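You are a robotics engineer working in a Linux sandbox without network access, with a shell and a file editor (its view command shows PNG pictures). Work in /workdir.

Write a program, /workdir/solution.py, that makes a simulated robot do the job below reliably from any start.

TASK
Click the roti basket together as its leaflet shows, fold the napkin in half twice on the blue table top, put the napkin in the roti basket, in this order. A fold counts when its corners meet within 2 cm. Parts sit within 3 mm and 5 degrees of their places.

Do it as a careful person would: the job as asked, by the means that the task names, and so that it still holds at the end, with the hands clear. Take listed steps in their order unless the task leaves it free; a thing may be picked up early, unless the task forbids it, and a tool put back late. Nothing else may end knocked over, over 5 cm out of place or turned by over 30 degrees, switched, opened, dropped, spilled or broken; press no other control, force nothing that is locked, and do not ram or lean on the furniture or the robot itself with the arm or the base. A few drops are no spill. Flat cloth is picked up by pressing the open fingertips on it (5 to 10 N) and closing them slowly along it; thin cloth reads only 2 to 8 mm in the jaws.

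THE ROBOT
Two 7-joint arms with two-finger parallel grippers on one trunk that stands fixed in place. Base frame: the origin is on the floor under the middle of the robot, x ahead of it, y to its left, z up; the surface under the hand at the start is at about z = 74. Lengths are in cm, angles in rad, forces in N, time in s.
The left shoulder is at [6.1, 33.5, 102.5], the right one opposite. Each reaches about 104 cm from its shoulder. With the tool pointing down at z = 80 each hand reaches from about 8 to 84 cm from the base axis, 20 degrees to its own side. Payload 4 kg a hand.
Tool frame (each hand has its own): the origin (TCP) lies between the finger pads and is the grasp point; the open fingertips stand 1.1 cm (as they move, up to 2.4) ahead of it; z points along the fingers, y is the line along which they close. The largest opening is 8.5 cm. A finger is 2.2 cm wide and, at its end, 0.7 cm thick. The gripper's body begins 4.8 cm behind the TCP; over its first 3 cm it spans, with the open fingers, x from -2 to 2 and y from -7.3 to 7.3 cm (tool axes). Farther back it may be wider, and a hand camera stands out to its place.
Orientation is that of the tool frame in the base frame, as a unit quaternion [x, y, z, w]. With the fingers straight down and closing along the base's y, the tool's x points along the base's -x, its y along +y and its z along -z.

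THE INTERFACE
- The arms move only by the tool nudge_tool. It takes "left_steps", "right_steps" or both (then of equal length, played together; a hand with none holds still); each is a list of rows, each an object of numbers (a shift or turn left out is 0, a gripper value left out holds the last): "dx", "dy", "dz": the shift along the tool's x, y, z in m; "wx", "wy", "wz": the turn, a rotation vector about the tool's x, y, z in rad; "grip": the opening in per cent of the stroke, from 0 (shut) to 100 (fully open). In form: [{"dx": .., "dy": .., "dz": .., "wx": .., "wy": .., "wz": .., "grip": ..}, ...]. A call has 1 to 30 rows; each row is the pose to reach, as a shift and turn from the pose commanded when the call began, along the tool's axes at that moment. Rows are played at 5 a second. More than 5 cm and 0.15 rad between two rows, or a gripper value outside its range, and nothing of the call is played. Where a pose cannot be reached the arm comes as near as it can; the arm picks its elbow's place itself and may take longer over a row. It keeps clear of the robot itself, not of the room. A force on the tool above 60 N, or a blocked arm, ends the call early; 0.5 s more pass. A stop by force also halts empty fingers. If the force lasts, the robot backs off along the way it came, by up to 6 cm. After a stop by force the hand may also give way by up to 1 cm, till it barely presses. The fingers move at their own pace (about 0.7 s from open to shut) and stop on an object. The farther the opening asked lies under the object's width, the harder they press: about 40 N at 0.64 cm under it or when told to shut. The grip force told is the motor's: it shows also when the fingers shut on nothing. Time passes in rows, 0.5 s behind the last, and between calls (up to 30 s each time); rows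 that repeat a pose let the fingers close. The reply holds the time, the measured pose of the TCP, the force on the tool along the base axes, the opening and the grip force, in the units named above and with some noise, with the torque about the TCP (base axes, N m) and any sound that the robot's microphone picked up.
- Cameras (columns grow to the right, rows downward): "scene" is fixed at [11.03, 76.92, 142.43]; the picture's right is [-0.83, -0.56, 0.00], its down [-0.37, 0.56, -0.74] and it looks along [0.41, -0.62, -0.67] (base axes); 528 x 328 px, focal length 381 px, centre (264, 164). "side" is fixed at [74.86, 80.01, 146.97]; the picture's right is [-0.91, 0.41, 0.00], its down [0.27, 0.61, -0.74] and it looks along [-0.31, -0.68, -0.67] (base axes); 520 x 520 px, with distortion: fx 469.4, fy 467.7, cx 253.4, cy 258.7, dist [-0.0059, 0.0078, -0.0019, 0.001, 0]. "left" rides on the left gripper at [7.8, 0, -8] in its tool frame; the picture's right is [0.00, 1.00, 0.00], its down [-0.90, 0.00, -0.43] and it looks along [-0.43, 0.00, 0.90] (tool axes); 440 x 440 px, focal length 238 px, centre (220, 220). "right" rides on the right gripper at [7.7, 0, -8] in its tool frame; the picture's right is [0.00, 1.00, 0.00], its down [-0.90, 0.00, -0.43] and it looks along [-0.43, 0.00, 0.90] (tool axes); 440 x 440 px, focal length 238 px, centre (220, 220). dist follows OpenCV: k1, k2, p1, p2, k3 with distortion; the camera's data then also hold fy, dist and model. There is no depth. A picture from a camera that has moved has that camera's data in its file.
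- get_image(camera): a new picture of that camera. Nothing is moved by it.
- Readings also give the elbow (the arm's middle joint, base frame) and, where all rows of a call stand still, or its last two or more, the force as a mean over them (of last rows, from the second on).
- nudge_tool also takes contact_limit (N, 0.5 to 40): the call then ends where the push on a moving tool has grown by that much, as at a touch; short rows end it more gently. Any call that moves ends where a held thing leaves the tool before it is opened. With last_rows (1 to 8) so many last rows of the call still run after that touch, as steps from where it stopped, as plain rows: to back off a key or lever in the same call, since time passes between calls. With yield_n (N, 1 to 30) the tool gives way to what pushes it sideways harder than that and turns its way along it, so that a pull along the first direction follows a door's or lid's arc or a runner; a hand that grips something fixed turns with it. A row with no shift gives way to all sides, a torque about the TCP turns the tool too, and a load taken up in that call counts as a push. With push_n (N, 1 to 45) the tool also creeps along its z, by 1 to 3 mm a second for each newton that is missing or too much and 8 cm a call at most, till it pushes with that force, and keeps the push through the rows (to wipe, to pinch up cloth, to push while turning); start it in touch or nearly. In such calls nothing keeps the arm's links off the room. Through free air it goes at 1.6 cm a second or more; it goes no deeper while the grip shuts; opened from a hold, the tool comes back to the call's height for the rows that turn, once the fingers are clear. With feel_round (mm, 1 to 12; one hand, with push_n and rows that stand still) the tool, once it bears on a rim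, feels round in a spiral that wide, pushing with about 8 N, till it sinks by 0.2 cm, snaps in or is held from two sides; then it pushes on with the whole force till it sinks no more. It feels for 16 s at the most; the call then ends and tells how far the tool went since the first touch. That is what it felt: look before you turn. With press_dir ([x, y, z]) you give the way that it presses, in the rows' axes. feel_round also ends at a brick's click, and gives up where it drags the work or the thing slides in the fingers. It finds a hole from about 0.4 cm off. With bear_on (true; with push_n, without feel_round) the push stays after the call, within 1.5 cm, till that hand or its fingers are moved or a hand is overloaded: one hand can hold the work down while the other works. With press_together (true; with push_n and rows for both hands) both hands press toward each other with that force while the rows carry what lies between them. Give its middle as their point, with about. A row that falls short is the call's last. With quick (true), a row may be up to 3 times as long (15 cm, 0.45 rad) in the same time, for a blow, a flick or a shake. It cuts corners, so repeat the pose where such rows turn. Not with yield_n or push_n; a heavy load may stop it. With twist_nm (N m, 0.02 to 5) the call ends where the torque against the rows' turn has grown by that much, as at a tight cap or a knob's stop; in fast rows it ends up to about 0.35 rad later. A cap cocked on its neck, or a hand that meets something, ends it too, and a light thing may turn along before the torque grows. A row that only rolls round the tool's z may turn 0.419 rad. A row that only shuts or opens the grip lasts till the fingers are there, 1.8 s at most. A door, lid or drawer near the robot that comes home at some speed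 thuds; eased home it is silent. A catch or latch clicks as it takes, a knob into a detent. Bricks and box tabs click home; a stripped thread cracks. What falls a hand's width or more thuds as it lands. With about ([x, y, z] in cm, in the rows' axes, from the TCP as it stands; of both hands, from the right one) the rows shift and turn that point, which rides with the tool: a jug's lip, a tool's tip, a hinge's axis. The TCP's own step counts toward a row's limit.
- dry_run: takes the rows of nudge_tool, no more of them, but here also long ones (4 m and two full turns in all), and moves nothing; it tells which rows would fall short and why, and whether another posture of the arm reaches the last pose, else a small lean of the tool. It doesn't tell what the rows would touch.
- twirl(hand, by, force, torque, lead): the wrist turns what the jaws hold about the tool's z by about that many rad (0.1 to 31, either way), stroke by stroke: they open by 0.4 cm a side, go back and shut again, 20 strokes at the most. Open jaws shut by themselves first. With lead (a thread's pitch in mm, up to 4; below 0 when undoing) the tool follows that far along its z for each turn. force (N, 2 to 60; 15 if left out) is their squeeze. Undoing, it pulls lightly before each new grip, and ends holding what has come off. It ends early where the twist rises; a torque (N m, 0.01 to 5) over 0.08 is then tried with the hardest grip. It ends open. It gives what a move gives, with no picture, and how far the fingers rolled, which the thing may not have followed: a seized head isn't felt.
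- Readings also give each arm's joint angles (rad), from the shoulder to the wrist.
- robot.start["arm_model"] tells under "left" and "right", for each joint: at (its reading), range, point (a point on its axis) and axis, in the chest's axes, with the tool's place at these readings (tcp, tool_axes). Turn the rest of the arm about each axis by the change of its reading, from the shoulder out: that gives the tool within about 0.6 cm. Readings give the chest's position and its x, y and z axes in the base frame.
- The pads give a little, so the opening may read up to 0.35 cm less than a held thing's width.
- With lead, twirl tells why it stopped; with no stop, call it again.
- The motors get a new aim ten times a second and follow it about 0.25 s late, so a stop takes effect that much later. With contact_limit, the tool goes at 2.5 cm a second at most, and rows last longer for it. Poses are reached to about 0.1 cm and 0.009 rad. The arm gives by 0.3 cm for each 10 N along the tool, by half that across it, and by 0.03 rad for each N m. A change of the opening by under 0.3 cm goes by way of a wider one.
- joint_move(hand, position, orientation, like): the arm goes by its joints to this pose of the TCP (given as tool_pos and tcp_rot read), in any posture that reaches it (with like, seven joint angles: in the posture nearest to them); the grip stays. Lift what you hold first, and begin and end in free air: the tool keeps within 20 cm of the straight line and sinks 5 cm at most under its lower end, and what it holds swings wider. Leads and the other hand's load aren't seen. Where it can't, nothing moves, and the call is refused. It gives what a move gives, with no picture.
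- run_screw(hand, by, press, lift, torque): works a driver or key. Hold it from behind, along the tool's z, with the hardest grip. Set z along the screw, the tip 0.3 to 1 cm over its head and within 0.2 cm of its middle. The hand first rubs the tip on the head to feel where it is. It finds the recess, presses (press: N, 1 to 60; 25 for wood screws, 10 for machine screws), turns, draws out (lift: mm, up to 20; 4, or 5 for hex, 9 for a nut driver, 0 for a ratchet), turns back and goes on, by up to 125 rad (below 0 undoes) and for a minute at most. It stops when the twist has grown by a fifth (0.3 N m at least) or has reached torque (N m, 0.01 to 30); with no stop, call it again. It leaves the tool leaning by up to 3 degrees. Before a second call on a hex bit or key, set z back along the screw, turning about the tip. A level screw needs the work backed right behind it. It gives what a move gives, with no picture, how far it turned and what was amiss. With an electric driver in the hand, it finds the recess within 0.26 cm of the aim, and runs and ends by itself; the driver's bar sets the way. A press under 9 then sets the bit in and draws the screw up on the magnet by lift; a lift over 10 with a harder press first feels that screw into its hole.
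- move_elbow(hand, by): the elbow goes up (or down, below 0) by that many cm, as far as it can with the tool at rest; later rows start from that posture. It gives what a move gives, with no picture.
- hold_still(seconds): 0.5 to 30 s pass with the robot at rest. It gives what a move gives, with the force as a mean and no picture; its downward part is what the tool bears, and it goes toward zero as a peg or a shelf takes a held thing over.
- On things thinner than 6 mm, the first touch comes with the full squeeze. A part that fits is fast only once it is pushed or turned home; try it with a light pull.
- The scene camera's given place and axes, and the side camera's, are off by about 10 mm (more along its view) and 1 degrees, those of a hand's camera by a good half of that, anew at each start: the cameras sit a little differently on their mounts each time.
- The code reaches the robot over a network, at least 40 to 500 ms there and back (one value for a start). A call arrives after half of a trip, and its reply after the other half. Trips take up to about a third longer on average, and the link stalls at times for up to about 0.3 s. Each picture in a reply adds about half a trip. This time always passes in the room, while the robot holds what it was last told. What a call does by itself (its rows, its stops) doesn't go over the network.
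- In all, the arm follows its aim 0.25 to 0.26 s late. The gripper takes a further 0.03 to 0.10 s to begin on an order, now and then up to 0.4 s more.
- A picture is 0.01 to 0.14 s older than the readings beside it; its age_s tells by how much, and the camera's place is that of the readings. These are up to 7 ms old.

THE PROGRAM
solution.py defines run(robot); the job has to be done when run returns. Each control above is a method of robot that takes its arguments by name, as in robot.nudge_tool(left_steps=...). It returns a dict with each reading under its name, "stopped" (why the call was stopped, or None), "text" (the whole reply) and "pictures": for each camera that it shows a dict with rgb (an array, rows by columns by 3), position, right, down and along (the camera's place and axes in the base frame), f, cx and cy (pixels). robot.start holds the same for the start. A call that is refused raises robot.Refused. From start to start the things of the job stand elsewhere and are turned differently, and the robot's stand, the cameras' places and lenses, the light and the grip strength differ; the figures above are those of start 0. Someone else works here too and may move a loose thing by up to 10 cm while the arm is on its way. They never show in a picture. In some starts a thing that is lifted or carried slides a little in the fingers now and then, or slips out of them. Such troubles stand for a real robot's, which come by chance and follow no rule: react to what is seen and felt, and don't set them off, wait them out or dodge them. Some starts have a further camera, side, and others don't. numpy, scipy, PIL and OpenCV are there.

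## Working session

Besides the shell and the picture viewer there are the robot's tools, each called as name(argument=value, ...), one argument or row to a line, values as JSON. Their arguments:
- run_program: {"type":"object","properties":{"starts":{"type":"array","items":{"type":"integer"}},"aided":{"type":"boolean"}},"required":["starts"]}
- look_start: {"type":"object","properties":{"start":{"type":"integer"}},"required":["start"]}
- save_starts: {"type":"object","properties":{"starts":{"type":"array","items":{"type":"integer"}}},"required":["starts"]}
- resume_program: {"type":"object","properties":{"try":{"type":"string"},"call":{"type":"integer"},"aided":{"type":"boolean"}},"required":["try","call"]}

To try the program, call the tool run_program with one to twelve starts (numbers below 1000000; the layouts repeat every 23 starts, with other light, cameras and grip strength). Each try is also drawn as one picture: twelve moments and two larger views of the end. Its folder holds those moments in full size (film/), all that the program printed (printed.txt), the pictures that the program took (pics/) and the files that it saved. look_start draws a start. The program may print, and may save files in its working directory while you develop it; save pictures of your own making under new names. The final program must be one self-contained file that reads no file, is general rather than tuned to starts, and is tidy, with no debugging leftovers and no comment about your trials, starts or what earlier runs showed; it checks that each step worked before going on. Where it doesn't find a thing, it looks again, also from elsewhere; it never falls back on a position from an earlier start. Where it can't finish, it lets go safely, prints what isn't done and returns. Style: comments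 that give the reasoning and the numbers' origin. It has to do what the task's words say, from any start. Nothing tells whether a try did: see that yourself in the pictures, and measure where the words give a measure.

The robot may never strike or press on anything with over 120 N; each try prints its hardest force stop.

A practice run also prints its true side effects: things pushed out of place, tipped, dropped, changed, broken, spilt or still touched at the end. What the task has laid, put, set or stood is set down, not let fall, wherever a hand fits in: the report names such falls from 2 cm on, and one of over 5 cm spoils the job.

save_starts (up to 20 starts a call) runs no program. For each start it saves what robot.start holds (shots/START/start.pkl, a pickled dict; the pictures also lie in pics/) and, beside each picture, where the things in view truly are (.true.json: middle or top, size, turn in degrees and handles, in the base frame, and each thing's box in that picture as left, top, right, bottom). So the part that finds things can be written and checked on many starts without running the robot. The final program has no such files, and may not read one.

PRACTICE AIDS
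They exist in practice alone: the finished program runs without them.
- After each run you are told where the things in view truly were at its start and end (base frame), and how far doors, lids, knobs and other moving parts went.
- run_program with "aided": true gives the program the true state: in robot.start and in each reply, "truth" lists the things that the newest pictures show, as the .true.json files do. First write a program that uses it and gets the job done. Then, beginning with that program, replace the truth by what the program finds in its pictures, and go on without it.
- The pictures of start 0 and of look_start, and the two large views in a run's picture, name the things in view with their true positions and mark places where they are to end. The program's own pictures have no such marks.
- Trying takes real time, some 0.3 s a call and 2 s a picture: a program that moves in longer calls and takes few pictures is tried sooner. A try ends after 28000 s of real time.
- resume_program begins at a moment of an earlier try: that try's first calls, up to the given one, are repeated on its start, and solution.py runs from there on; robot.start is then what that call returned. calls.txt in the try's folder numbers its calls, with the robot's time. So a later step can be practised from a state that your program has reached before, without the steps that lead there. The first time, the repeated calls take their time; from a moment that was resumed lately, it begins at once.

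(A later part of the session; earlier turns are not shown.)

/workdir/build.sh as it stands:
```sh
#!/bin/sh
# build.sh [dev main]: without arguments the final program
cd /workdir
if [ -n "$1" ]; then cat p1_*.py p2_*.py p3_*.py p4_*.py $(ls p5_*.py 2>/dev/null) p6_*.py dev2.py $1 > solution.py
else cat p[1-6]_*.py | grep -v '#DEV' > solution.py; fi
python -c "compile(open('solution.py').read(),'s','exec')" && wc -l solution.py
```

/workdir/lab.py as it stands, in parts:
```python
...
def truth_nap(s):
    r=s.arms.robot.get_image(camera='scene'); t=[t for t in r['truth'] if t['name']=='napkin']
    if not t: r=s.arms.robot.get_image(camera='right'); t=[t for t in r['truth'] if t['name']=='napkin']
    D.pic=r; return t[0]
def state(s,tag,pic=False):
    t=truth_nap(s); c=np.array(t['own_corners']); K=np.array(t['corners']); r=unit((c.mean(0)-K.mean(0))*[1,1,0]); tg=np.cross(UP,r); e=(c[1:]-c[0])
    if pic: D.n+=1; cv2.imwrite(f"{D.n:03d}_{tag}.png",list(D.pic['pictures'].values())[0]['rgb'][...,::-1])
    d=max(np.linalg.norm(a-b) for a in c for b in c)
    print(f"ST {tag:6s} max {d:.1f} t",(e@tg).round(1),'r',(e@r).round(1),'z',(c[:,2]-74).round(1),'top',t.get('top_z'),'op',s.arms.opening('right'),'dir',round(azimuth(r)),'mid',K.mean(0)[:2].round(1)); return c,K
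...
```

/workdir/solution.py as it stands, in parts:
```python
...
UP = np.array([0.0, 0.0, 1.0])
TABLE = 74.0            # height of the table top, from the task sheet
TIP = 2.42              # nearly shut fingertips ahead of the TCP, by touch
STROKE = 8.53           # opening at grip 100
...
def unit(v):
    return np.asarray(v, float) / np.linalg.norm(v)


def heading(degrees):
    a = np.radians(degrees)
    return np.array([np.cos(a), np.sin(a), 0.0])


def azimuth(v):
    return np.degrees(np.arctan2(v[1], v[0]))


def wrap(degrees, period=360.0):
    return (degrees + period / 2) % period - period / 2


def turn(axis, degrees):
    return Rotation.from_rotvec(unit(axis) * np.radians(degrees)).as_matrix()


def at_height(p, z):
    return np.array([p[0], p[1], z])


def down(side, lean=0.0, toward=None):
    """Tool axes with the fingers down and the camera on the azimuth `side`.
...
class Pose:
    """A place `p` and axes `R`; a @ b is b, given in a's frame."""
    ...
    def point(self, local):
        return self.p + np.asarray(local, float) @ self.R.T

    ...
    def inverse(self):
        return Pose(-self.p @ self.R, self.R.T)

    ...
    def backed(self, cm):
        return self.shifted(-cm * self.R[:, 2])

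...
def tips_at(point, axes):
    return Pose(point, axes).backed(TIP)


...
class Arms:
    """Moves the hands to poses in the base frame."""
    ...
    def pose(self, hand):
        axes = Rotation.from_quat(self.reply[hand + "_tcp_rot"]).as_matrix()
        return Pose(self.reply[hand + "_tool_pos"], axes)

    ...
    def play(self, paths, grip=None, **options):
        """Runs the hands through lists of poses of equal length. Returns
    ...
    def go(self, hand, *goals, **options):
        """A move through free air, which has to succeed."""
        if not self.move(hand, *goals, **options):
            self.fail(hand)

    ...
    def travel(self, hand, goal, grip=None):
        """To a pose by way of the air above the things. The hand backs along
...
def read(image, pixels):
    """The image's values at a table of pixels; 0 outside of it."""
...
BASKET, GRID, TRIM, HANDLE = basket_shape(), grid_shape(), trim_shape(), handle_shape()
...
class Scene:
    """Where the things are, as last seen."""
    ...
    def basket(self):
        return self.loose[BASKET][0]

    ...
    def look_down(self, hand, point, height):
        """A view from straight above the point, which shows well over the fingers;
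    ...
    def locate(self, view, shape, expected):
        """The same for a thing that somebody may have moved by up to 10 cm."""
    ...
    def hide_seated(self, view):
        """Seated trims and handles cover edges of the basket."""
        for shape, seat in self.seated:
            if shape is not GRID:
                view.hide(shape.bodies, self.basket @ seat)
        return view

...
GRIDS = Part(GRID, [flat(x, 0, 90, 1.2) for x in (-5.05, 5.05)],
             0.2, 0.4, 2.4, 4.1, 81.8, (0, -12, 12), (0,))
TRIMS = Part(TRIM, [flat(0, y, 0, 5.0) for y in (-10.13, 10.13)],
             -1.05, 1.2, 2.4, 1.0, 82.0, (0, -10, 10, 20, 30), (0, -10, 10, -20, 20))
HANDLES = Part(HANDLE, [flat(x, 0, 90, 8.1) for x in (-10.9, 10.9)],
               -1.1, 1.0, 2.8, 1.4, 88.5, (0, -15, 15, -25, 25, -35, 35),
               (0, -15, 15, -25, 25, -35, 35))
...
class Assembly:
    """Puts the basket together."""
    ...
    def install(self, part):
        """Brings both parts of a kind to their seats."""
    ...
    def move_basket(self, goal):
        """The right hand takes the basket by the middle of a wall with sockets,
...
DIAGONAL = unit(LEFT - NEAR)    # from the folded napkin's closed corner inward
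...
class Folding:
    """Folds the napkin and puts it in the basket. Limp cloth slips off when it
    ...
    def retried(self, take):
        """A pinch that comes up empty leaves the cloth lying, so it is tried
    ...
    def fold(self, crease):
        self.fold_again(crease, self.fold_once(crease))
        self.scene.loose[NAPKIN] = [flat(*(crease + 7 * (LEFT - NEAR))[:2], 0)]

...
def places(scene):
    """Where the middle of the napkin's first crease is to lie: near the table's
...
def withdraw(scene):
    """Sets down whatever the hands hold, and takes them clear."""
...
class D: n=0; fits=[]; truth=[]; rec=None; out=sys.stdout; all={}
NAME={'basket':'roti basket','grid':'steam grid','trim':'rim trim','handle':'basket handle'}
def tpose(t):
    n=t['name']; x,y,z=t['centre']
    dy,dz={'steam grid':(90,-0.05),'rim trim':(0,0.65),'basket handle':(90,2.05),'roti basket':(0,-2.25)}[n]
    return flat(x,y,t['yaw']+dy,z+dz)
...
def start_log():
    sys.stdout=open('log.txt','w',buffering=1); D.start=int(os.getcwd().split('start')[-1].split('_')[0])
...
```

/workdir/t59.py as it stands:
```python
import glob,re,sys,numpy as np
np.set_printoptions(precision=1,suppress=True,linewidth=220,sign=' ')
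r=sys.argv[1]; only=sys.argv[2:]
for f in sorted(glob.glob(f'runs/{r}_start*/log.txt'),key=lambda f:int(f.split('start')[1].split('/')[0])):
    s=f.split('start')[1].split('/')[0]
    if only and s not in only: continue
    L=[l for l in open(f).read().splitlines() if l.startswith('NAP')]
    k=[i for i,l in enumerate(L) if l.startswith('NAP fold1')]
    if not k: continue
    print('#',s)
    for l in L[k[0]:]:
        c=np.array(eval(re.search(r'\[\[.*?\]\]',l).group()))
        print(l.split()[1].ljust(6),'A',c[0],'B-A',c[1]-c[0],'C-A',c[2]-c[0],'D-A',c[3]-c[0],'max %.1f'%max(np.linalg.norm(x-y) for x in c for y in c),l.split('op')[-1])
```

```bash
cd /workdir; python t59.py 052 | cut -c1-110 | grep -v '^pinch\|^fold1' | head -100
```

```text
# 401
carry  A [ 52.3  23.2  74.1] B-A [-0.3 -0.8  0.6] C-A [-1.2  1.1  0. ] D-A [-0.7 -0.3  0.1] max 2.2  [8.53, 0.
fold2  A [ 51.4  23.6  74.1] B-A [-0.8  0.   0.6] C-A [-1.2  1.1  0. ] D-A [-0.7 -0.2  0.1] max 1.6  [8.53, 0.
carry  A [48.8 -8.7 74.1] B-A [-0.3 -0.6  0.5] C-A [-1.4 -0.5  0. ] D-A [-0.1 -0.7  0.1] max 1.5  [8.53, 0.23]
carry  A [ 51.3 -18.2  74.1] B-A [-1.4 -0.7  1. ] C-A [-2.1 -1.2  0. ] D-A [-0.2 -0.5  0.5] max 2.4  [8.53, 0.
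carry  A [ 51.5 -26.1  75.3] B-A [-1.2 -1.1  0.6] C-A [-2.3 -1.1  0. ] D-A [-0.3 -0.7  0.3] max 2.5  [8.53, 0.
end    A [ 51.5 -26.1  75.3] B-A [-1.2 -1.1  0.6] C-A [-2.3 -1.1  0. ] D-A [-0.3 -0.7  0.3] max 2.5  [8.53, 8.
# 402
carry  A [ 55.5  16.7  74.1] B-A [ 0.2 -0.8  0.3] C-A [-0.5  0.1  0.2] D-A [-1.  -0.1  0.1] max 1.4  [8.52, 0.
fold2  A [ 54.1  17.5  74.1] B-A [ 0.  -0.6  0.3] C-A [-0.4  0.   0.2] D-A [-0.9 -0.2  0.1] max 1.0  [8.52, 0.
carry  A [ 50.7 -16.7  74.1] B-A [ 0.6 -0.3  0.3] C-A [-0.1 -0.3  0.2] D-A [-0.1 -0.9  0.1] max 0.9  [8.52, 0.
carry  A [ 53.8 -26.2  74.1] B-A [ 0.4 -0.7  0.8] C-A [-0.1 -0.7  0.2] D-A [-0.1 -0.8  0.2] max 1.1  [8.52, 0.
carry  A [ 53.9 -34.2  75.3] B-A [-0.2 -0.8  0.4] C-A [-0.6 -0.7  0.1] D-A [-0.5 -0.9  0. ] max 1.0  [8.52, 0.
end    A [ 53.9 -34.1  75.3] B-A [-0.2 -0.7  0.4] C-A [-0.6 -0.7  0.1] D-A [-0.4 -0.9  0. ] max 1.0  [8.52, 8.
# 403
carry  A [ 52.   21.9  74.1] B-A [ 0.3 -0.8  0.3] C-A [-1.2  1.1  0. ] D-A [-0.7 -0.2  0.1] max 2.4  [8.53, 0.
fold2  A [ 50.9  22.3  74.1] B-A [-0.6  0.2  0.3] C-A [-1.2  1.   0. ] D-A [-0.8 -0.2  0.1] max 1.6  [8.53, 0.
carry  A [ 48.  -14.2  74.1] B-A [-0.4 -0.5  0.3] C-A [-1.4 -0.7  0. ] D-A [-0.2 -0.7  0.1] max 1.6  [8.53, 0.
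carry  A [ 49.  -25.1  74.1] B-A [-0.8 -0.6  0.1] C-A [-1.7 -1.   0. ] D-A [-0.1 -0.6  0.1] max 2.0  [8.53, 0.
carry  A [ 51.3 -31.8  75.5] B-A [-1.  -0.5  0.7] C-A [-1.9 -0.7  0.1] D-A [-0.3 -0.6  0.2] max 2.0  [8.53, 0.
end    A [ 51.4 -31.8  75.5] B-A [-1.  -0.5  0.7] C-A [-1.9 -0.6  0.2] D-A [-0.3 -0.5  0.2] max 2.0  [8.53, 8.
# 404
carry  A [ 59.7  16.8  74.1] B-A [ 0.6 -1.   0.3] C-A [-0.5  0.4  0.1] D-A [-0.7 -0.4  0.1] max 1.8  [8.53, 0.
fold2  A [ 58.5  17.4  74.1] B-A [ 0.  -0.5  0.3] C-A [-0.5  0.4  0.1] D-A [-0.7 -0.4  0.1] max 1.0  [8.53, 0.
carry  A [ 56.2 -18.9  74.1] B-A [ 0.5 -0.4  0.3] C-A [-0.4 -0.3  0.1] D-A [ 0.1 -0.8  0.1] max 0.9  [8.53, 0.
carry  A [ 58.1 -29.3  74.1] B-A [ 0.2 -0.3  0.8] C-A [-0.5 -0.6  0.1] D-A [-0.1 -0.6  0.4] max 1.0  [8.53, 0.
carry  A [ 59.3 -36.6  75.3] B-A [ 0.  -0.4  0.4] C-A [-0.6 -0.5  0.1] D-A [-0.2 -0.7  0.1] max 0.8  [8.53, 0.
end    A [ 59.3 -36.6  75.3] B-A [ 0.  -0.5  0.4] C-A [-0.6 -0.5  0.1] D-A [-0.2 -0.7  0.1] max 0.8  [8.53, 8.
# 405
carry  A [ 55.3  20.8  74.1] B-A [ 0.3 -0.6  0.3] C-A [-0.1  0.2  0.2] D-A [-0.8 -0.1  0.1] max 1.2  [8.49, 0.
fold2  A [ 54.   21.5  74.1] B-A [ 0.3 -0.5  0.3] C-A [ 0.   0.2  0.2] D-A [-0.7 -0.2  0.1] max 1.1  [8.49, 0.
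carry  A [50.9 -7.7 74.1] B-A [ 0.4 -0.3  0.3] C-A [-0.1  0.   0.2] D-A [-0.3 -0.7  0.1] max 0.8  [8.49, 0.3]
carry  A [ 51.8 -18.   74.1] B-A [-0.4 -0.7  0.3] C-A [-0.7 -0.5  0. ] D-A [-0.2 -0.6  0.1] max 0.9  [8.49, 0.
carry  A [ 53.9 -25.   75.6] B-A [-0.2 -0.6  0.5] C-A [-0.7 -0.4 -0.1] D-A [-0.4 -0.6 -0.1] max 0.8  [8.49, 0.
end    A [ 53.9 -25.   75.5] B-A [-0.2 -0.6  0.6] C-A [-0.7 -0.3 -0.1] D-A [-0.4 -0.6  0. ] max 0.9  [8.49, 8.
# 406
carry  A [ 52.3  23.2  74.1] B-A [ 0.1 -0.6  0.3] C-A [-0.8  0.9  0. ] D-A [-0.6 -0.5  0.1] max 1.8  [8.53, 0.
fold2  A [ 51.2  23.7  74.1] B-A [-0.3 -0.2  0.4] C-A [-0.8  0.8  0. ] D-A [-0.6 -0.5  0.1] max 1.3  [8.53, 0.
carry  A [49.8 -5.8 74.1] B-A [ 0.  -0.3  0.3] C-A [-0.9 -0.3  0. ] D-A [ 0.2 -0.6  0.1] max 1.1  [8.53, 0.29]
carry  A [ 53.7 -15.4  74.1] B-A [-1.7 -0.6  0.3] C-A [-1.8 -0.7  0. ] D-A [-0.4 -0.1  0.8] max 1.9  [8.53, 0.
carry  A [ 54.8 -23.2  75.6] B-A [-1.6 -0.2  0.2] C-A [-1.9 -0.1 -0.2] D-A [-0.3 -0.6  0. ] max 1.9  [8.53, 0.
end    A [ 54.8 -23.2  75.6] B-A [-1.6 -0.2  0.2] C-A [-1.9 -0.1 -0.2] D-A [-0.3 -0.6  0. ] max 1.9  [8.53, 8.
# 407
carry  A [ 54.3  21.6  74.1] B-A [ 0.5 -0.9  0.3] C-A [-1.2  0.9  0. ] D-A [-0.6 -0.4  0.1] max 2.5  [8.54, 0.
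fold2  A [ 52.7  22.4  74.1] B-A [-0.3 -0.1  0.3] C-A [-2.2  1.3  0. ] D-A [-0.6 -0.5  0.1] max 2.6  [8.54, 0.
carry  A [ 50.  -10.3  74.1] B-A [-0.3 -0.4  0.2] C-A [-2.1 -1.6  0. ] D-A [ 0.2 -0.7  0.1] max 2.6  [8.54, 0.
carry  A [ 51.8 -20.2  74.1] B-A [-0.6 -0.3  0.6] C-A [-2.4 -1.6  0. ] D-A [-0.2 -0.4  0.6] max 2.9  [8.54, 0.
carry  A [ 53.1 -27.9  75.3] B-A [-0.6 -0.5  0.4] C-A [-2.7 -1.3  0. ] D-A [-0.3 -0.6  0.2] max 3.0  [8.54, 0.
end    A [ 53.1 -27.9  75.3] B-A [-0.6 -0.4  0.4] C-A [-2.7 -1.2  0. ] D-A [-0.3 -0.6  0.2] max 3.0  [8.54, 8.
# 408
carry  A [ 59.9  17.3  74.1] B-A [ 0.3 -0.8  0.3] C-A [-0.4  0.2  0.2] D-A [-0.8 -0.2  0.1] max 1.3  [8.54, 0.
fold2  A [ 58.6  18.   74.1] B-A [ 0.1 -0.5  0.3] C-A [-0.3  0.2  0.2] D-A [-0.8 -0.2  0.1] max 1.0  [8.54, 0.
carry  A [ 55.3 -13.8  74.1] B-A [-0.1  0.2  0.2] C-A [-0.8  0.1  0.1] D-A [-0.2 -0.7  0. ] max 1.0  [8.54, 0.
carry  A [ 60.6 -21.8  75.3] B-A [-3.  -1.6  0.2] C-A [-3.1 -2.3 -0.3] D-A [-0.5 -0.2  0.4] max 3.9  [8.54, 0.
carry  A [ 61.  -30.2  75.8] B-A [-3.3 -1.3 -0.3] C-A [-3.7 -1.8 -0.5] D-A [-0.6 -0.6  0.2] max 4.1  [8.54, 0.
end    A [ 61.  -30.2  76. ] B-A [-3.2 -1.4 -0.4] C-A [-3.7 -1.7 -0.7] D-A [-0.6 -0.5  0.1] max 4.1  [8.54, 8.
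# 409
carry  A [ 52.3  21.3  74.1] B-A [ 0.3 -0.4  0.4] C-A [-0.2  0.3  0.2] D-A [-0.7 -0.2  0.1] max 1.1  [8.55, 0.
fold2  A [ 51.1  21.9  74.1] B-A [ 0.3 -0.4  0.4] C-A [-0.1  0.2  0.2] D-A [-0.7 -0.2  0.1] max 1.1  [8.55, 0.
carry  A [ 49.4 -13.1  74.1] B-A [ 0.5 -0.2  0.3] C-A [ 0.1 -0.2  0.2] D-A [-0.1 -0.7  0.1] max 0.8  [8.55, 0.
carry  A [ 53.9 -22.2  74.5] B-A [-1.4 -0.6  1.1] C-A [-1.2 -0.8  0.6] D-A [-0.8 -0.5  0.5] max 1.9  [8.55, 0.
carry  A [ 55.8 -30.   75.3] B-A [-1.5 -1.1  0.7] C-A [-1.5 -1.1  0.5] D-A [-1.1 -1.   0.6] max 2.0  [8.55, 0.
end    A [ 55.8 -30.   75.3] B-A [-1.5 -1.1  0.7] C-A [-1.6 -1.   0.5] D-A [-1.1 -0.9  0.6] max 2.0  [8.55, 8.
# 410
carry  A [ 55.2  21.1  74.1] B-A [ 0.4 -0.9  0.3] C-A [-0.7  0.1  0.2] D-A [-0.8 -0.2  0.1] max 1.5  [8.52, 0.
fold2  A [ 54.   21.8  74.1] B-A [-0.2 -0.6  0.3] C-A [-0.7  0.   0.2] D-A [-0.8 -0.3  0.1] max 0.9  [8.52, 0.
carry  A [ 51.5 -13.1  74.1] B-A [ 0.5 -0.6  0.3] C-A [-0.2 -0.6  0.2] D-A [-0.2 -0.8  0.1] max 0.8  [8.52, 0.
carry  A [ 52.8 -23.5  74.1] B-A [ 0.1 -0.6  0.3] C-A [-0.4 -0.9  0. ] D-A [-0.1 -0.7  0.1] max 1.0  [8.52, 0.
carry  A [ 55.8 -30.7  77.1] B-A [-0.2 -0.6  0.1] C-A [-0.7 -0.8  0.2] D-A [-0.5 -0.7  0. ] max 1.1  [8.52, 0.
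end    A [ 55.8 -30.6  77.2] B-A [-0.2 -0.7  0. ] C-A [-0.7 -0.8  0.2] D-A [-0.5 -0.8  0. ] max 1.1  [8.52, 8.
# 411
carry  A [ 52.2  23.2  74.1] B-A [ 0.3 -0.6  0.3] C-A [-0.2  0.2  0.2] D-A [-0.5 -0.3  0.1] max 0.9  [8.53, 0.
fold2  A [ 51.1  23.9  74.1] B-A [ 0.  -0.4  0.3] C-A [-0.2  0.2  0.2] D-A [-0.6 -0.4  0.1] max 0.7  [8.53, 0.
carry  A [47.4 -0.9 74.1] B-A [ 0.6 -0.7  0.3] C-A [-0.1 -0.2  0.2] D-A [ 0.1 -0.6  0.1] max 1.0  [8.53, 0.27]
carry  A [ 52.2 -10.3  74.1] B-A [-1.1 -1.4  1.6] C-A [-1.1 -1.6  0.1] D-A [-0.2 -0.7  0.4] max 2.4  [8.53, 0.
carry  A [ 53.4 -18.3  75.3] B-A [-1.1 -1.8  0.6] C-A [-1.8 -1.3  0.2] D-A [-0.6 -0.8  0.2] max 2.2  [8.53, 0.
end    A [ 53.5 -18.3  75.3] B-A [-1.2 -1.7  0.5] C-A [-1.9 -1.2  0.1] D-A [-0.6 -0.7  0.2] max 2.2  [8.53, 8.
```

```bash
cd /workdir; cat > tr.py <<'EOF'
def trace(F,tag):
    r=F.arms.robot.get_image(camera='left'); D.n+=1; cv2.imwrite(f"{D.n:03d}_tr.png",r['pictures']['left']['rgb'][...,::-1])
    t=([t for t in r['truth'] if t['name']=='napkin'] or [truth_nap(F)])[0]; c=np.array(t['own_corners']); tip=F.arms.pose('right').point([0,0,TIP]); r=unit((c.mean(0)-tip)*[1,1,0]); tg=np.cross(UP,r); e=c[1:]-c[0]
    print(f"TR {tag:>6} max {max(np.linalg.norm(a-b) for a in c for b in c):.1f} t",(e@tg).round(1),'r',(e@r).round(1),'z',(c[:,2]-74).round(1),'az',round(azimuth(r)),f"L {np.linalg.norm(c[0]-tip):.1f}")
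def transfer(F,V):
    scene,arms,hand,g=F.scene,F.arms,'right',V.get; print('VAR',V); state(F,'flat')
    scene.locate(scene.hide_seated(scene.look_down(hand,scene.basket.p,30)),BASKET,scene.basket)
    F.retried(F.scoop)
    start=at_height(arms.pose(hand).point([0,0,TIP]),TABLE); first,last=45,90+g('skew',-32)+wrap(scene.basket.yaw,180); end=g('end',-7.2)
    S=[end,end+3.5,0,4,8,12,18]
    prof=lambda key,default:(lambda s:float(np.interp(s,S,np.broadcast_to(g(key,default),7))))
    z,lat,lean,roll,tw=prof('z',[3.7,6.3,8.6,11,11,11,11]),prof('lat',0.5),prof('lean',0),prof('roll',0),prof('tw',0)
    tool=lambda p,z,trail=last,lean=0,roll=0:tips_at(p+z*UP,turn(heading(trail),roll)@down(trail-90,lean,trail))
    before=lambda s:at_height(scene.basket.p,TABLE)+s*heading(last)+lat(s)*heading(last+90)
    at=lambda s:tool(before(s),z(s),last+tw(s),lean(s),roll(s))
    arms.go(hand,tool(start-DIAGONAL,2.5,first,10),tool((start+before(18))/2,min(8,z(18)-1.5),(first+2*last)/3,5+lean(18)/2,roll(18)/2),at(18),step=1.2)
    try: arms.travel('left',Pose(at_height(scene.basket.p,86)+[-17,27,0],down(-68,62)),STROKE)
    except Exception as e: print('nofilm',e)
    trace(F,'18')
    for ss in g('stops',((14,),(12,10),(8,),(6,),(4,),(2,),(0,),(-2,end+3.5),(end,))):
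        arms.go(hand,*map(at,ss),step=g('step',0.7)); trace(F,f'{ss[-1]:.0f}')
    P=arms.pose(hand); arms.play({hand:[P]*2},grip=2.5); arms.go(hand,P.backed(3),tool(before(-3),16),step=1)
    state(F,'end'); scene.look_down(hand,scene.basket.p,30)
def pipeline(robot,last):
    start_log(); scene=Scene(Arms(robot)); A,F=Assembly(scene),Folding(scene)
    for st in (scene.first_look,lambda:A.install(GRIDS),lambda:A.install(TRIMS),lambda:A.move_basket(places(scene)[1]),lambda:A.install(HANDLES),lambda:(F.fold(places(scene)[0]),last(F))):
        try: st()
        except Exception as e:
            traceback.print_exc(file=sys.stdout); print('FAIL',e)
            try: withdraw(scene)
            except Exception: traceback.print_exc(file=sys.stdout)
    withdraw(scene); final(scene); print('DONE',scene.arms.reply['t'])
def final(scene):
    T={}
    for cam in('scene','left','right'):
        r=scene.arms.robot.get_image(camera=cam)
        for t in r.get('truth') or []:
            if 'centre' in t: T[t['name'],tuple(t['centre'])]=t
    B=[t for t in T.values() if t['name']=='roti basket']
    for part in(GRIDS,TRIMS,HANDLES):
        for t in T.values():
            if B and t['name']==NAME[part.shape.name]:
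                e=min(((tpose(B[0])@seat).inverse()@tpose(t) for seat in part.seats),key=lambda e:np.linalg.norm(e.p)); print('FINAL',part.shape.name,e.p,round(wrap(e.yaw,180)),t['tilt'])
EOF
cat > l7.py <<'EOF'
VARS=[dict(n='A'),
      dict(n='B',z=[3.7,6.8,11,15,14.5,12.3,11]),
      dict(n='C',z=[3.7,6.0,7.5,7.5,7.5,7.5,7.5]),
      dict(n='D',lat=[0.5,0,-0.5,-0.5,2,4.5,4.5],tw=[0,0,5,15,15,5,0]),
      dict(n='E',lean=[-15,-25,-35,-35,-35,-35,-35]),
      dict(n='F',lean=[0,15,35,40,40,40,40])]
def run(robot):
    start_log(); pipeline(robot,lambda F:transfer(F,VARS[D.start%len(VARS)]))
EOF
cat lab.py tr.py l7.py > _m.py; sh build.sh _m.py; python -c "
import ast,sys
exec(open('solution.py').read()); print('ok')"
```

```text
2173 solution.py
ok
```

run_program(
  starts=[504,505,506,507,508,509,510,511,512,513,514,515],
  aided=true,
)

```text
start 504: the program ran to its end; ended at 577 s after 286 calls; force stops 0; side effects: none; picture: runs/053_start504/film.png
truly, at the start (base frame, cm): roti basket middle [48.2, -51.9, 76.2], turned -73.0 degrees; steam grid middle [40.3, 17.0, 74.8], turned -109.0 degrees; steam grid middle [42.9, 38.0, 74.8], turned -151.0 degrees; basket handle middle [58.0, 28.7, 77.2], turned -90.0 degrees; rim trim middle [47.2, -26.7, 74.6], turned 14.0 degrees; basket handle middle [58.0, 21.8, 77.2], turned -90.0 degrees; rim trim middle [70.2, -35.1, 74.6], turned 82.0 degrees; napkin middle [47.6, -7.8, 74.0], its own corners [[31.3, 7.2, 74.1], [32.6, -23.1, 74.1], [63.0, -22.3, 74.2], [61.6, 7.9, 74.1]], 100% lying open; blue table top top [60.0, -11.7, 74.0], turned -90.0 degrees; roti basket top [48.2, -51.9, 75.2], turned -73.0 degrees; roti basket leaflet middle [77.5, -2.1, 87.3], turned -84.0 degrees
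truly, at the end (base frame, cm): roti basket middle [54.7, -40.1, 76.2], turned -140.0 degrees; steam grid middle [50.9, -43.3, 75.4], turned -139.0 degrees; steam grid middle [58.4, -36.7, 75.2], turned -139.0 degrees; basket handle middle [63.0, -33.1, 80.0], turned -139.0 degrees; rim trim middle [61.2, -47.9, 78.3], turned -140.0 degrees; basket handle middle [46.3, -47.2, 80.0], turned -140.0 degrees; rim trim middle [48.1, -32.4, 78.3], turned 40.0 degrees; napkin middle [54.1, -41.6, 76.1], its own corners [[51.7, -31.4, 75.3], [51.9, -32.0, 75.8], [51.4, -32.0, 75.4], [51.3, -32.1, 75.3]], 26% lying open; blue table top top [60.0, -11.7, 74.0], turned -90.0 degrees; roti basket top [54.7, -40.1, 75.2], turned -140.0 degrees

start 505: the program ran to its end; ended at 614 s after 301 calls; force stops 0; side effects: none; picture: runs/053_start505/film.png
truly, at the start (base frame, cm): roti basket middle [57.2, -36.3, 76.2], turned -94.0 degrees; steam grid middle [51.9, 24.3, 74.8], turned 79.0 degrees; steam grid middle [48.4, 40.1, 74.8], turned 75.0 degrees; basket handle middle [68.0, 33.8, 77.2], turned -90.0 degrees; rim trim middle [40.9, -34.6, 74.6], turned -104.0 degrees; basket handle middle [68.0, 26.8, 77.2], turned -90.0 degrees; rim trim middle [83.6, -35.7, 74.6], turned 53.0 degrees; napkin middle [57.6, -2.8, 74.0], its own corners [[41.2, 12.2, 74.1], [42.6, -18.0, 74.1], [73.0, -17.3, 74.2], [71.6, 13.0, 74.1]], 100% lying open; blue table top top [70.0, -6.7, 74.0], turned -90.0 degrees; roti basket top [57.2, -36.3, 75.2], turned -94.0 degrees; roti basket leaflet middle [91.2, -1.8, 87.3], turned -87.0 degrees
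truly, at the end (base frame, cm): roti basket middle [55.4, -34.7, 76.2], turned -140.0 degrees; steam grid middle [51.6, -38.1, 75.2], turned 41.0 degrees; steam grid middle [59.2, -31.4, 75.2], turned 41.0 degrees; basket handle middle [63.7, -27.7, 80.0], turned -140.0 degrees; rim trim middle [48.9, -27.0, 78.3], turned -140.0 degrees; basket handle middle [47.1, -41.8, 80.0], turned 40.0 degrees; rim trim middle [62.0, -42.5, 78.3], turned 40.0 degrees; napkin middle [55.2, -36.2, 76.0], its own corners [[52.5, -26.1, 75.3], [52.1, -27.0, 75.6], [52.0, -26.6, 75.5], [52.2, -26.8, 75.4]], 25% lying open; blue table top top [70.0, -6.7, 74.0], turned -90.0 degrees; roti basket top [55.4, -34.7, 75.2], turned -140.0 degrees

start 506: the program ran to its end; ended at 606 s after 302 calls; force stops 0; side effects: none; picture: runs/053_start506/film.png
truly, at the start (base frame, cm): roti basket middle [57.6, -37.9, 76.2], turned -93.0 degrees; steam grid middle [49.2, 22.5, 74.8], turned 91.0 degrees; steam grid middle [48.7, 42.1, 74.8], turned 159.0 degrees; basket handle middle [68.0, 33.8, 77.2], turned -90.0 degrees; rim trim middle [43.7, -29.8, 74.6], turned -89.0 degrees; basket handle middle [68.0, 26.8, 77.2], turned -90.0 degrees; rim trim middle [74.8, -32.1, 74.6], turned -77.0 degrees; napkin middle [57.6, -2.8, 74.0], its own corners [[41.2, 12.2, 74.1], [42.6, -18.0, 74.1], [73.0, -17.3, 74.2], [71.6, 13.0, 74.1]], 100% lying open; blue table top top [70.0, -6.7, 74.0], turned -90.0 degrees; roti basket top [57.6, -37.9, 75.2], turned -93.0 degrees; roti basket leaflet middle [86.2, 4.4, 87.3], turned -90.0 degrees
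truly, at the end (base frame, cm): roti basket middle [55.4, -34.4, 76.2], turned -140.0 degrees; steam grid middle [51.4, -37.7, 75.2], turned 40.0 degrees; steam grid middle [59.1, -31.2, 75.2], turned 40.0 degrees; basket handle middle [63.8, -27.4, 80.0], turned -140.0 degrees; rim trim middle [61.8, -42.2, 78.3], turned -141.0 degrees; basket handle middle [47.0, -41.3, 80.0], turned 39.0 degrees; rim trim middle [48.9, -26.5, 78.3], turned -140.0 degrees; napkin middle [54.8, -35.7, 76.0], its own corners [[53.5, -25.7, 75.3], [52.4, -25.7, 75.7], [51.9, -25.8, 75.3], [53.0, -26.6, 75.5]], 26% lying open; blue table top top [70.0, -6.7, 74.0], turned -90.0 degrees; roti basket top [55.4, -34.4, 75.2], turned -140.0 degrees

start 507: the program ran to its end; ended at 578 s after 280 calls; force stops 0; side effects: none; picture: runs/053_start507/film.png
truly, at the start (base frame, cm): roti basket middle [55.7, -45.5, 76.2], turned -86.0 degrees; steam grid middle [56.5, 8.5, 74.8], turned -94.0 degrees; steam grid middle [48.8, 29.5, 74.8], turned -136.0 degrees; basket handle middle [68.0, 23.8, 77.2], turned -90.0 degrees; rim trim middle [38.9, -45.9, 74.6], turned -111.0 degrees; basket handle middle [68.0, 16.8, 77.2], turned -90.0 degrees; rim trim middle [77.6, -49.4, 74.6], turned 145.0 degrees; napkin middle [63.9, -13.4, 74.1], its own corners [[47.5, 1.4, 74.1], [49.2, -28.7, 74.1], [78.6, -27.5, 75.8], [77.8, 2.4, 74.2]], 100% lying open; blue table top top [70.0, -16.7, 74.0], turned -90.0 degrees; roti basket top [55.7, -45.5, 75.2], turned -86.0 degrees
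truly, at the end (base frame, cm): roti basket middle [57.5, -45.6, 76.2], turned -140.0 degrees; steam grid middle [53.6, -49.0, 75.2], turned -140.0 degrees; steam grid middle [61.4, -42.5, 75.2], turned -141.0 degrees; basket handle middle [49.1, -52.6, 80.0], turned -141.0 degrees; rim trim middle [51.0, -37.8, 78.3], turned -140.0 degrees; basket handle middle [65.9, -38.7, 80.0], turned -140.0 degrees; rim trim middle [64.0, -53.4, 78.3], turned 40.0 degrees; napkin middle [57.9, -46.6, 75.9], its own corners [[57.4, -35.6, 75.3], [56.0, -36.8, 75.5], [52.1, -38.1, 75.3], [58.2, -36.9, 75.7]], 30% lying open; blue table top top [70.0, -16.7, 74.0], turned -90.0 degrees; roti basket top [57.5, -45.6, 75.2], turned -140.0 degrees

start 508: the program ran to its end; ended at 472 s after 267 calls; force stops 0; side effects: none; picture: runs/053_start508/film.png
truly, at the start (base frame, cm): roti basket middle [55.9, -33.5, 76.2], turned 85.0 degrees; steam grid middle [48.7, 18.9, 74.8], turned -91.0 degrees; steam grid middle [49.5, 39.0, 74.8], turned 68.0 degrees; basket handle middle [68.0, 33.8, 77.2], turned -90.0 degrees; rim trim middle [40.6, -25.5, 74.6], turned -97.0 degrees; basket handle middle [68.0, 26.8, 77.2], turned -90.0 degrees; rim trim middle [85.8, -35.1, 74.6], turned -177.0 degrees; napkin middle [56.3, 2.1, 74.1], its own corners [[39.9, 16.9, 74.9], [41.4, -13.2, 74.1], [71.7, -12.3, 74.2], [70.2, 17.9, 74.1]], 100% lying open; blue table top top [70.0, -6.7, 74.0], turned -90.0 degrees; roti basket top [55.9, -33.5, 75.2], turned 85.0 degrees; roti basket leaflet middle [85.8, -2.8, 87.3], turned -86.0 degrees
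truly, at the end (base frame, cm): roti basket middle [53.8, -30.0, 76.2], turned 40.0 degrees; steam grid middle [57.6, -26.7, 75.2], turned -140.0 degrees; steam grid middle [50.0, -33.3, 75.2], turned -140.0 degrees; basket handle middle [45.4, -37.0, 80.0], turned -140.0 degrees; rim trim middle [47.3, -22.2, 78.3], turned -140.0 degrees; basket handle middle [62.1, -23.0, 80.0], turned -140.0 degrees; rim trim middle [60.3, -37.8, 78.3], turned -140.0 degrees; napkin middle [53.2, -31.7, 75.9], its own corners [[50.8, -21.7, 75.3], [50.3, -22.1, 75.7], [49.8, -22.1, 75.4], [50.4, -22.4, 75.4]], 26% lying open; blue table top top [70.0, -6.7, 74.0], turned -90.0 degrees; roti basket top [53.8, -30.0, 75.2], turned 40.0 degrees

start 509: the program ran to its end; ended at 583 s after 290 calls; force stops 0; side effects: none; picture: runs/053_start509/film.png
truly, at the start (base frame, cm): roti basket middle [63.3, -31.2, 76.2], turned -106.0 degrees; steam grid middle [55.1, 31.2, 74.8], turned 95.0 degrees; steam grid middle [50.6, 54.0, 74.8], turned 153.0 degrees; basket handle middle [73.0, 43.8, 77.2], turned -90.0 degrees; rim trim middle [45.1, -14.4, 74.6], turned -97.0 degrees; basket handle middle [73.0, 36.8, 77.2], turned -90.0 degrees; rim trim middle [82.1, -18.1, 74.6], turned -76.0 degrees; napkin middle [62.6, 7.2, 74.0], its own corners [[46.2, 22.2, 74.1], [47.6, -8.0, 74.1], [78.0, -7.3, 74.2], [76.6, 23.0, 74.1]], 100% lying open; blue table top top [75.0, 3.3, 74.0], turned -90.0 degrees; roti basket top [63.3, -31.2, 75.2], turned -106.0 degrees
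truly, at the end (base frame, cm): roti basket middle [58.2, -32.2, 76.2], turned -140.0 degrees; steam grid middle [54.3, -35.5, 75.2], turned 40.0 degrees; steam grid middle [61.9, -28.9, 75.2], turned 40.0 degrees; basket handle middle [49.8, -39.2, 80.0], turned -140.0 degrees; rim trim middle [64.7, -39.9, 78.3], turned -140.0 degrees; basket handle middle [66.5, -25.2, 80.0], turned -140.0 degrees; rim trim middle [51.7, -24.4, 78.3], turned -140.0 degrees; napkin middle [57.6, -19.6, 77.1], its own corners [[55.9, -10.7, 74.1], [54.4, -12.2, 74.3], [54.1, -12.5, 74.1], [55.9, -11.4, 74.2]], 20% lying open; blue table top top [75.0, 3.3, 74.0], turned -90.0 degrees; roti basket top [58.2, -32.2, 75.2], turned -140.0 degrees

start 510: the program ran to its end; ended at 583 s after 285 calls; force stops 0; side effects: none; picture: runs/053_start510/film.png
truly, at the start (base frame, cm): roti basket middle [50.1, -39.2, 76.2], turned -90.0 degrees; steam grid middle [46.1, 17.3, 74.8], turned -70.0 degrees; steam grid middle [45.3, 33.2, 74.8], turned 94.0 degrees; basket handle middle [63.0, 28.8, 77.2], turned -90.0 degrees; rim trim middle [36.3, -37.0, 74.6], turned 87.0 degrees; basket handle middle [63.0, 21.8, 77.2], turned -90.0 degrees; rim trim middle [66.6, -32.6, 74.6], turned -74.0 degrees; napkin middle [52.6, -7.8, 74.0], its own corners [[36.3, 7.2, 74.1], [37.6, -23.0, 74.1], [68.0, -22.3, 74.2], [66.6, 8.0, 74.1]], 100% lying open; blue table top top [65.0, -11.7, 74.0], turned -90.0 degrees; roti basket top [50.1, -39.2, 75.2], turned -90.0 degrees
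truly, at the end (base frame, cm): roti basket middle [54.6, -40.0, 76.2], turned -140.0 degrees; steam grid middle [50.6, -43.2, 75.2], turned -140.0 degrees; steam grid middle [58.4, -36.7, 75.2], turned 41.0 degrees; basket handle middle [46.3, -47.0, 80.0], turned 41.0 degrees; rim trim middle [61.1, -47.7, 78.3], turned 40.0 degrees; basket handle middle [62.9, -33.0, 80.0], turned -140.0 degrees; rim trim middle [48.1, -32.2, 78.3], turned -140.0 degrees; napkin middle [54.0, -41.6, 76.0], its own corners [[51.7, -31.3, 75.3], [51.7, -31.9, 75.7], [51.1, -32.1, 75.4], [51.3, -32.1, 75.4]], 26% lying open; blue table top top [65.0, -11.7, 74.0], turned -90.0 degrees; roti basket top [54.6, -40.0, 75.2], turned -140.0 degrees

start 511: the program ran to its end; ended at 564 s after 288 calls; force stops 0; side effects: none; picture: runs/053_start511/film.png
truly, at the start (base frame, cm): roti basket middle [50.5, -26.1, 76.2], turned -97.0 degrees; steam grid middle [44.1, 32.6, 74.8], turned -93.0 degrees; steam grid middle [46.0, 51.4, 74.8], turned 115.0 degrees; basket handle middle [63.0, 43.8, 77.2], turned -90.0 degrees; rim trim middle [33.7, -25.5, 74.6], turned -94.0 degrees; basket handle middle [63.0, 36.8, 77.2], turned -90.0 degrees; rim trim middle [73.1, -18.4, 74.6], turned 63.0 degrees; napkin middle [52.6, 7.2, 74.0], its own corners [[36.2, 22.2, 74.1], [37.6, -8.0, 74.1], [68.0, -7.3, 74.2], [66.6, 23.0, 74.1]], 100% lying open; blue table top top [65.0, 3.3, 74.0], turned -90.0 degrees; roti basket top [50.5, -26.1, 75.2], turned -97.0 degrees; roti basket leaflet middle [83.1, 13.9, 87.3], turned -92.0 degrees
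truly, at the end (base frame, cm): roti basket middle [50.7, -26.3, 76.2], turned -140.0 degrees; steam grid middle [54.6, -22.8, 75.2], turned 40.0 degrees; steam grid middle [46.9, -29.5, 75.2], turned 40.0 degrees; basket handle middle [59.1, -19.3, 80.0], turned -140.0 degrees; rim trim middle [57.2, -34.0, 78.3], turned -140.0 degrees; basket handle middle [42.4, -33.2, 80.0], turned -140.0 degrees; rim trim middle [44.2, -18.5, 78.3], turned 40.0 degrees; napkin middle [50.0, -27.8, 75.9], its own corners [[48.2, -17.4, 75.3], [47.7, -18.3, 75.7], [47.2, -18.1, 75.5], [47.9, -18.2, 75.4]], 26% lying open; blue table top top [65.0, 3.3, 74.0], turned -90.0 degrees; roti basket top [50.7, -26.3, 75.2], turned -140.0 degrees

start 512: the program ran to its end; ended at 590 s after 303 calls; force stops 0; side effects: none; picture: runs/053_start512/film.png
truly, at the start (base frame, cm): roti basket middle [63.1, -21.2, 76.2], turned -89.0 degrees; steam grid middle [52.8, 29.9, 74.8], turned -79.0 degrees; steam grid middle [57.0, 48.5, 74.8], turned -105.0 degrees; basket handle middle [73.0, 43.8, 77.2], turned -90.0 degrees; rim trim middle [47.2, -29.8, 74.6], turned -109.0 degrees; basket handle middle [73.0, 36.8, 77.2], turned -90.0 degrees; rim trim middle [78.6, -22.8, 74.6], turned 103.0 degrees; napkin middle [66.8, 5.3, 74.0], its own corners [[50.6, 20.5, 74.1], [51.7, -9.7, 74.1], [82.0, -9.3, 74.2], [81.0, 21.0, 74.1]], 100% lying open; blue table top top [75.0, 3.3, 74.0], turned -90.0 degrees; roti basket top [63.1, -21.2, 75.2], turned -89.0 degrees
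truly, at the end (base frame, cm): roti basket middle [57.7, -31.9, 76.2], turned -140.0 degrees; steam grid middle [53.7, -35.2, 75.2], turned -140.0 degrees; steam grid middle [61.6, -28.5, 75.2], turned 40.0 degrees; basket handle middle [49.3, -38.9, 80.0], turned -140.0 degrees; rim trim middle [51.1, -24.1, 78.3], turned -140.0 degrees; basket handle middle [66.0, -24.9, 80.0], turned -140.0 degrees; rim trim middle [64.2, -39.7, 78.3], turned 40.0 degrees; napkin middle [57.7, -33.3, 76.0], its own corners [[56.3, -22.7, 75.3], [55.5, -23.5, 75.7], [54.6, -23.5, 75.3], [56.0, -23.8, 75.4]], 26% lying open; blue table top top [75.0, 3.3, 74.0], turned -90.0 degrees; roti basket top [57.7, -31.9, 75.2], turned -140.0 degrees

start 513: the program ran to its end; ended at 578 s after 286 calls; force stops 0; side effects: none; picture: runs/053_start513/film.png
truly, at the start (base frame, cm): roti basket middle [56.0, -37.8, 76.2], turned -85.0 degrees; steam grid middle [48.1, 22.2, 74.8], turned -60.0 degrees; steam grid middle [48.1, 43.8, 74.8], turned 41.0 degrees; basket handle middle [68.0, 33.8, 77.2], turned -90.0 degrees; rim trim middle [39.8, -30.0, 74.6], turned -91.0 degrees; basket handle middle [68.0, 26.8, 77.2], turned -90.0 degrees; rim trim middle [87.3, -27.1, 74.6], turned -20.0 degrees; napkin middle [54.3, -5.6, 74.0], its own corners [[39.2, 10.7, 74.1], [38.1, -19.5, 74.1], [68.4, -21.2, 74.2], [69.5, 9.0, 74.1]], 100% lying open; blue table top top [70.0, -6.7, 74.0], turned -90.0 degrees; roti basket top [56.0, -37.8, 75.2], turned -85.0 degrees; roti basket leaflet middle [87.6, 2.2, 87.3], turned -97.0 degrees
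truly, at the end (base frame, cm): roti basket middle [56.2, -37.8, 76.2], turned -140.0 degrees; steam grid middle [52.3, -41.2, 75.2], turned -140.0 degrees; steam grid middle [60.0, -34.5, 75.2], turned 40.0 degrees; basket handle middle [64.5, -30.7, 80.0], turned -140.0 degrees; rim trim middle [49.6, -30.0, 78.3], turned -140.0 degrees; basket handle middle [47.9, -44.8, 80.0], turned 40.0 degrees; rim trim middle [62.7, -45.5, 78.3], turned -140.0 degrees; napkin middle [57.2, -38.4, 75.9], its own corners [[57.0, -27.7, 75.3], [55.5, -29.2, 75.7], [54.5, -28.6, 75.3], [56.5, -28.4, 75.4]], 28% lying open; blue table top top [70.0, -6.7, 74.0], turned -90.0 degrees; roti basket top [56.2, -37.8, 75.2], turned -140.0 degrees

start 514: the program ran to its end; ended at 619 s after 344 calls; force stops 0; side effects: none; picture: runs/053_start514/film.png
truly, at the start (base frame, cm): roti basket middle [55.3, -37.9, 76.2], turned -90.0 degrees; steam grid middle [51.8, 19.1, 74.8], turned -90.0 degrees; steam grid middle [46.5, 36.4, 74.8], turned -9.0 degrees; basket handle middle [68.0, 33.7, 77.2], turned -90.0 degrees; rim trim middle [39.8, -34.9, 74.6], turned 95.0 degrees; basket handle middle [68.0, 26.8, 77.2], turned -90.0 degrees; rim trim middle [81.1, -35.7, 74.6], turned 75.0 degrees; napkin middle [56.2, -6.4, 74.0], its own corners [[39.5, 8.2, 74.1], [41.7, -22.0, 74.1], [72.0, -20.4, 74.2], [69.8, 9.8, 74.1]], 100% lying open; blue table top top [70.0, -6.7, 74.0], turned -90.0 degrees; roti basket top [55.3, -37.9, 75.2], turned -90.0 degrees
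truly, at the end (base frame, cm): roti basket middle [57.4, -38.2, 76.2], turned -140.0 degrees; steam grid middle [53.4, -41.4, 75.2], turned -141.0 degrees; steam grid middle [61.2, -34.8, 75.2], turned -141.0 degrees; basket handle middle [65.8, -31.3, 80.0], turned -140.0 degrees; rim trim middle [63.8, -46.0, 78.3], turned 40.0 degrees; basket handle middle [49.0, -45.1, 80.0], turned 40.0 degrees; rim trim middle [50.9, -30.4, 78.3], turned 39.0 degrees; napkin middle [56.3, -40.1, 76.1], its own corners [[52.8, -30.5, 75.3], [52.8, -30.9, 75.7], [51.7, -31.3, 75.4], [52.7, -31.1, 75.4]], 25% lying open; blue table top top [70.0, -6.7, 74.0], turned -90.0 degrees; roti basket top [57.4, -38.2, 75.2], turned -140.0 degrees

start 515: the program ran to its end; ended at 817 s after 462 calls; force stops 0; side effects: none; picture: runs/053_start515/film.png
truly, at the start (base frame, cm): roti basket middle [65.6, -40.2, 76.2], turned -69.0 degrees; steam grid middle [55.5, 14.2, 74.8], turned -90.0 degrees; steam grid middle [56.9, 32.6, 74.8], turned -33.0 degrees; basket handle middle [73.0, 28.8, 77.2], turned -90.0 degrees; rim trim middle [45.9, -37.3, 74.6], turned -79.0 degrees; basket handle middle [73.0, 21.8, 77.2], turned -90.0 degrees; rim trim middle [81.3, -12.4, 74.6], turned 81.0 degrees; napkin middle [62.6, -7.8, 74.0], its own corners [[46.3, 7.2, 74.1], [47.6, -23.0, 74.1], [78.0, -22.3, 74.2], [76.6, 8.0, 74.1]], 100% lying open; blue table top top [75.0, -11.7, 74.0], turned -90.0 degrees; roti basket top [65.6, -40.2, 75.2], turned -69.0 degrees
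truly, at the end (base frame, cm): roti basket middle [61.2, -39.9, 76.2], turned -140.0 degrees; steam grid middle [57.3, -43.2, 75.2], turned -140.0 degrees; steam grid middle [64.9, -36.4, 75.2], turned -139.0 degrees; basket handle middle [69.5, -32.8, 80.0], turned -140.0 degrees; rim trim middle [54.6, -32.1, 78.3], turned -140.0 degrees; basket handle middle [52.9, -46.9, 80.0], turned -140.0 degrees; rim trim middle [67.7, -47.6, 78.3], turned 40.0 degrees; napkin middle [63.3, -40.8, 75.9], its own corners [[65.5, -29.6, 75.3], [62.7, -31.7, 76.6], [61.6, -31.4, 75.6], [64.9, -30.3, 75.4]], 29% lying open; blue table top top [75.0, -11.7, 74.0], turned -90.0 degrees; roti basket top [61.2, -39.9, 75.2], turned -140.0 degrees
```

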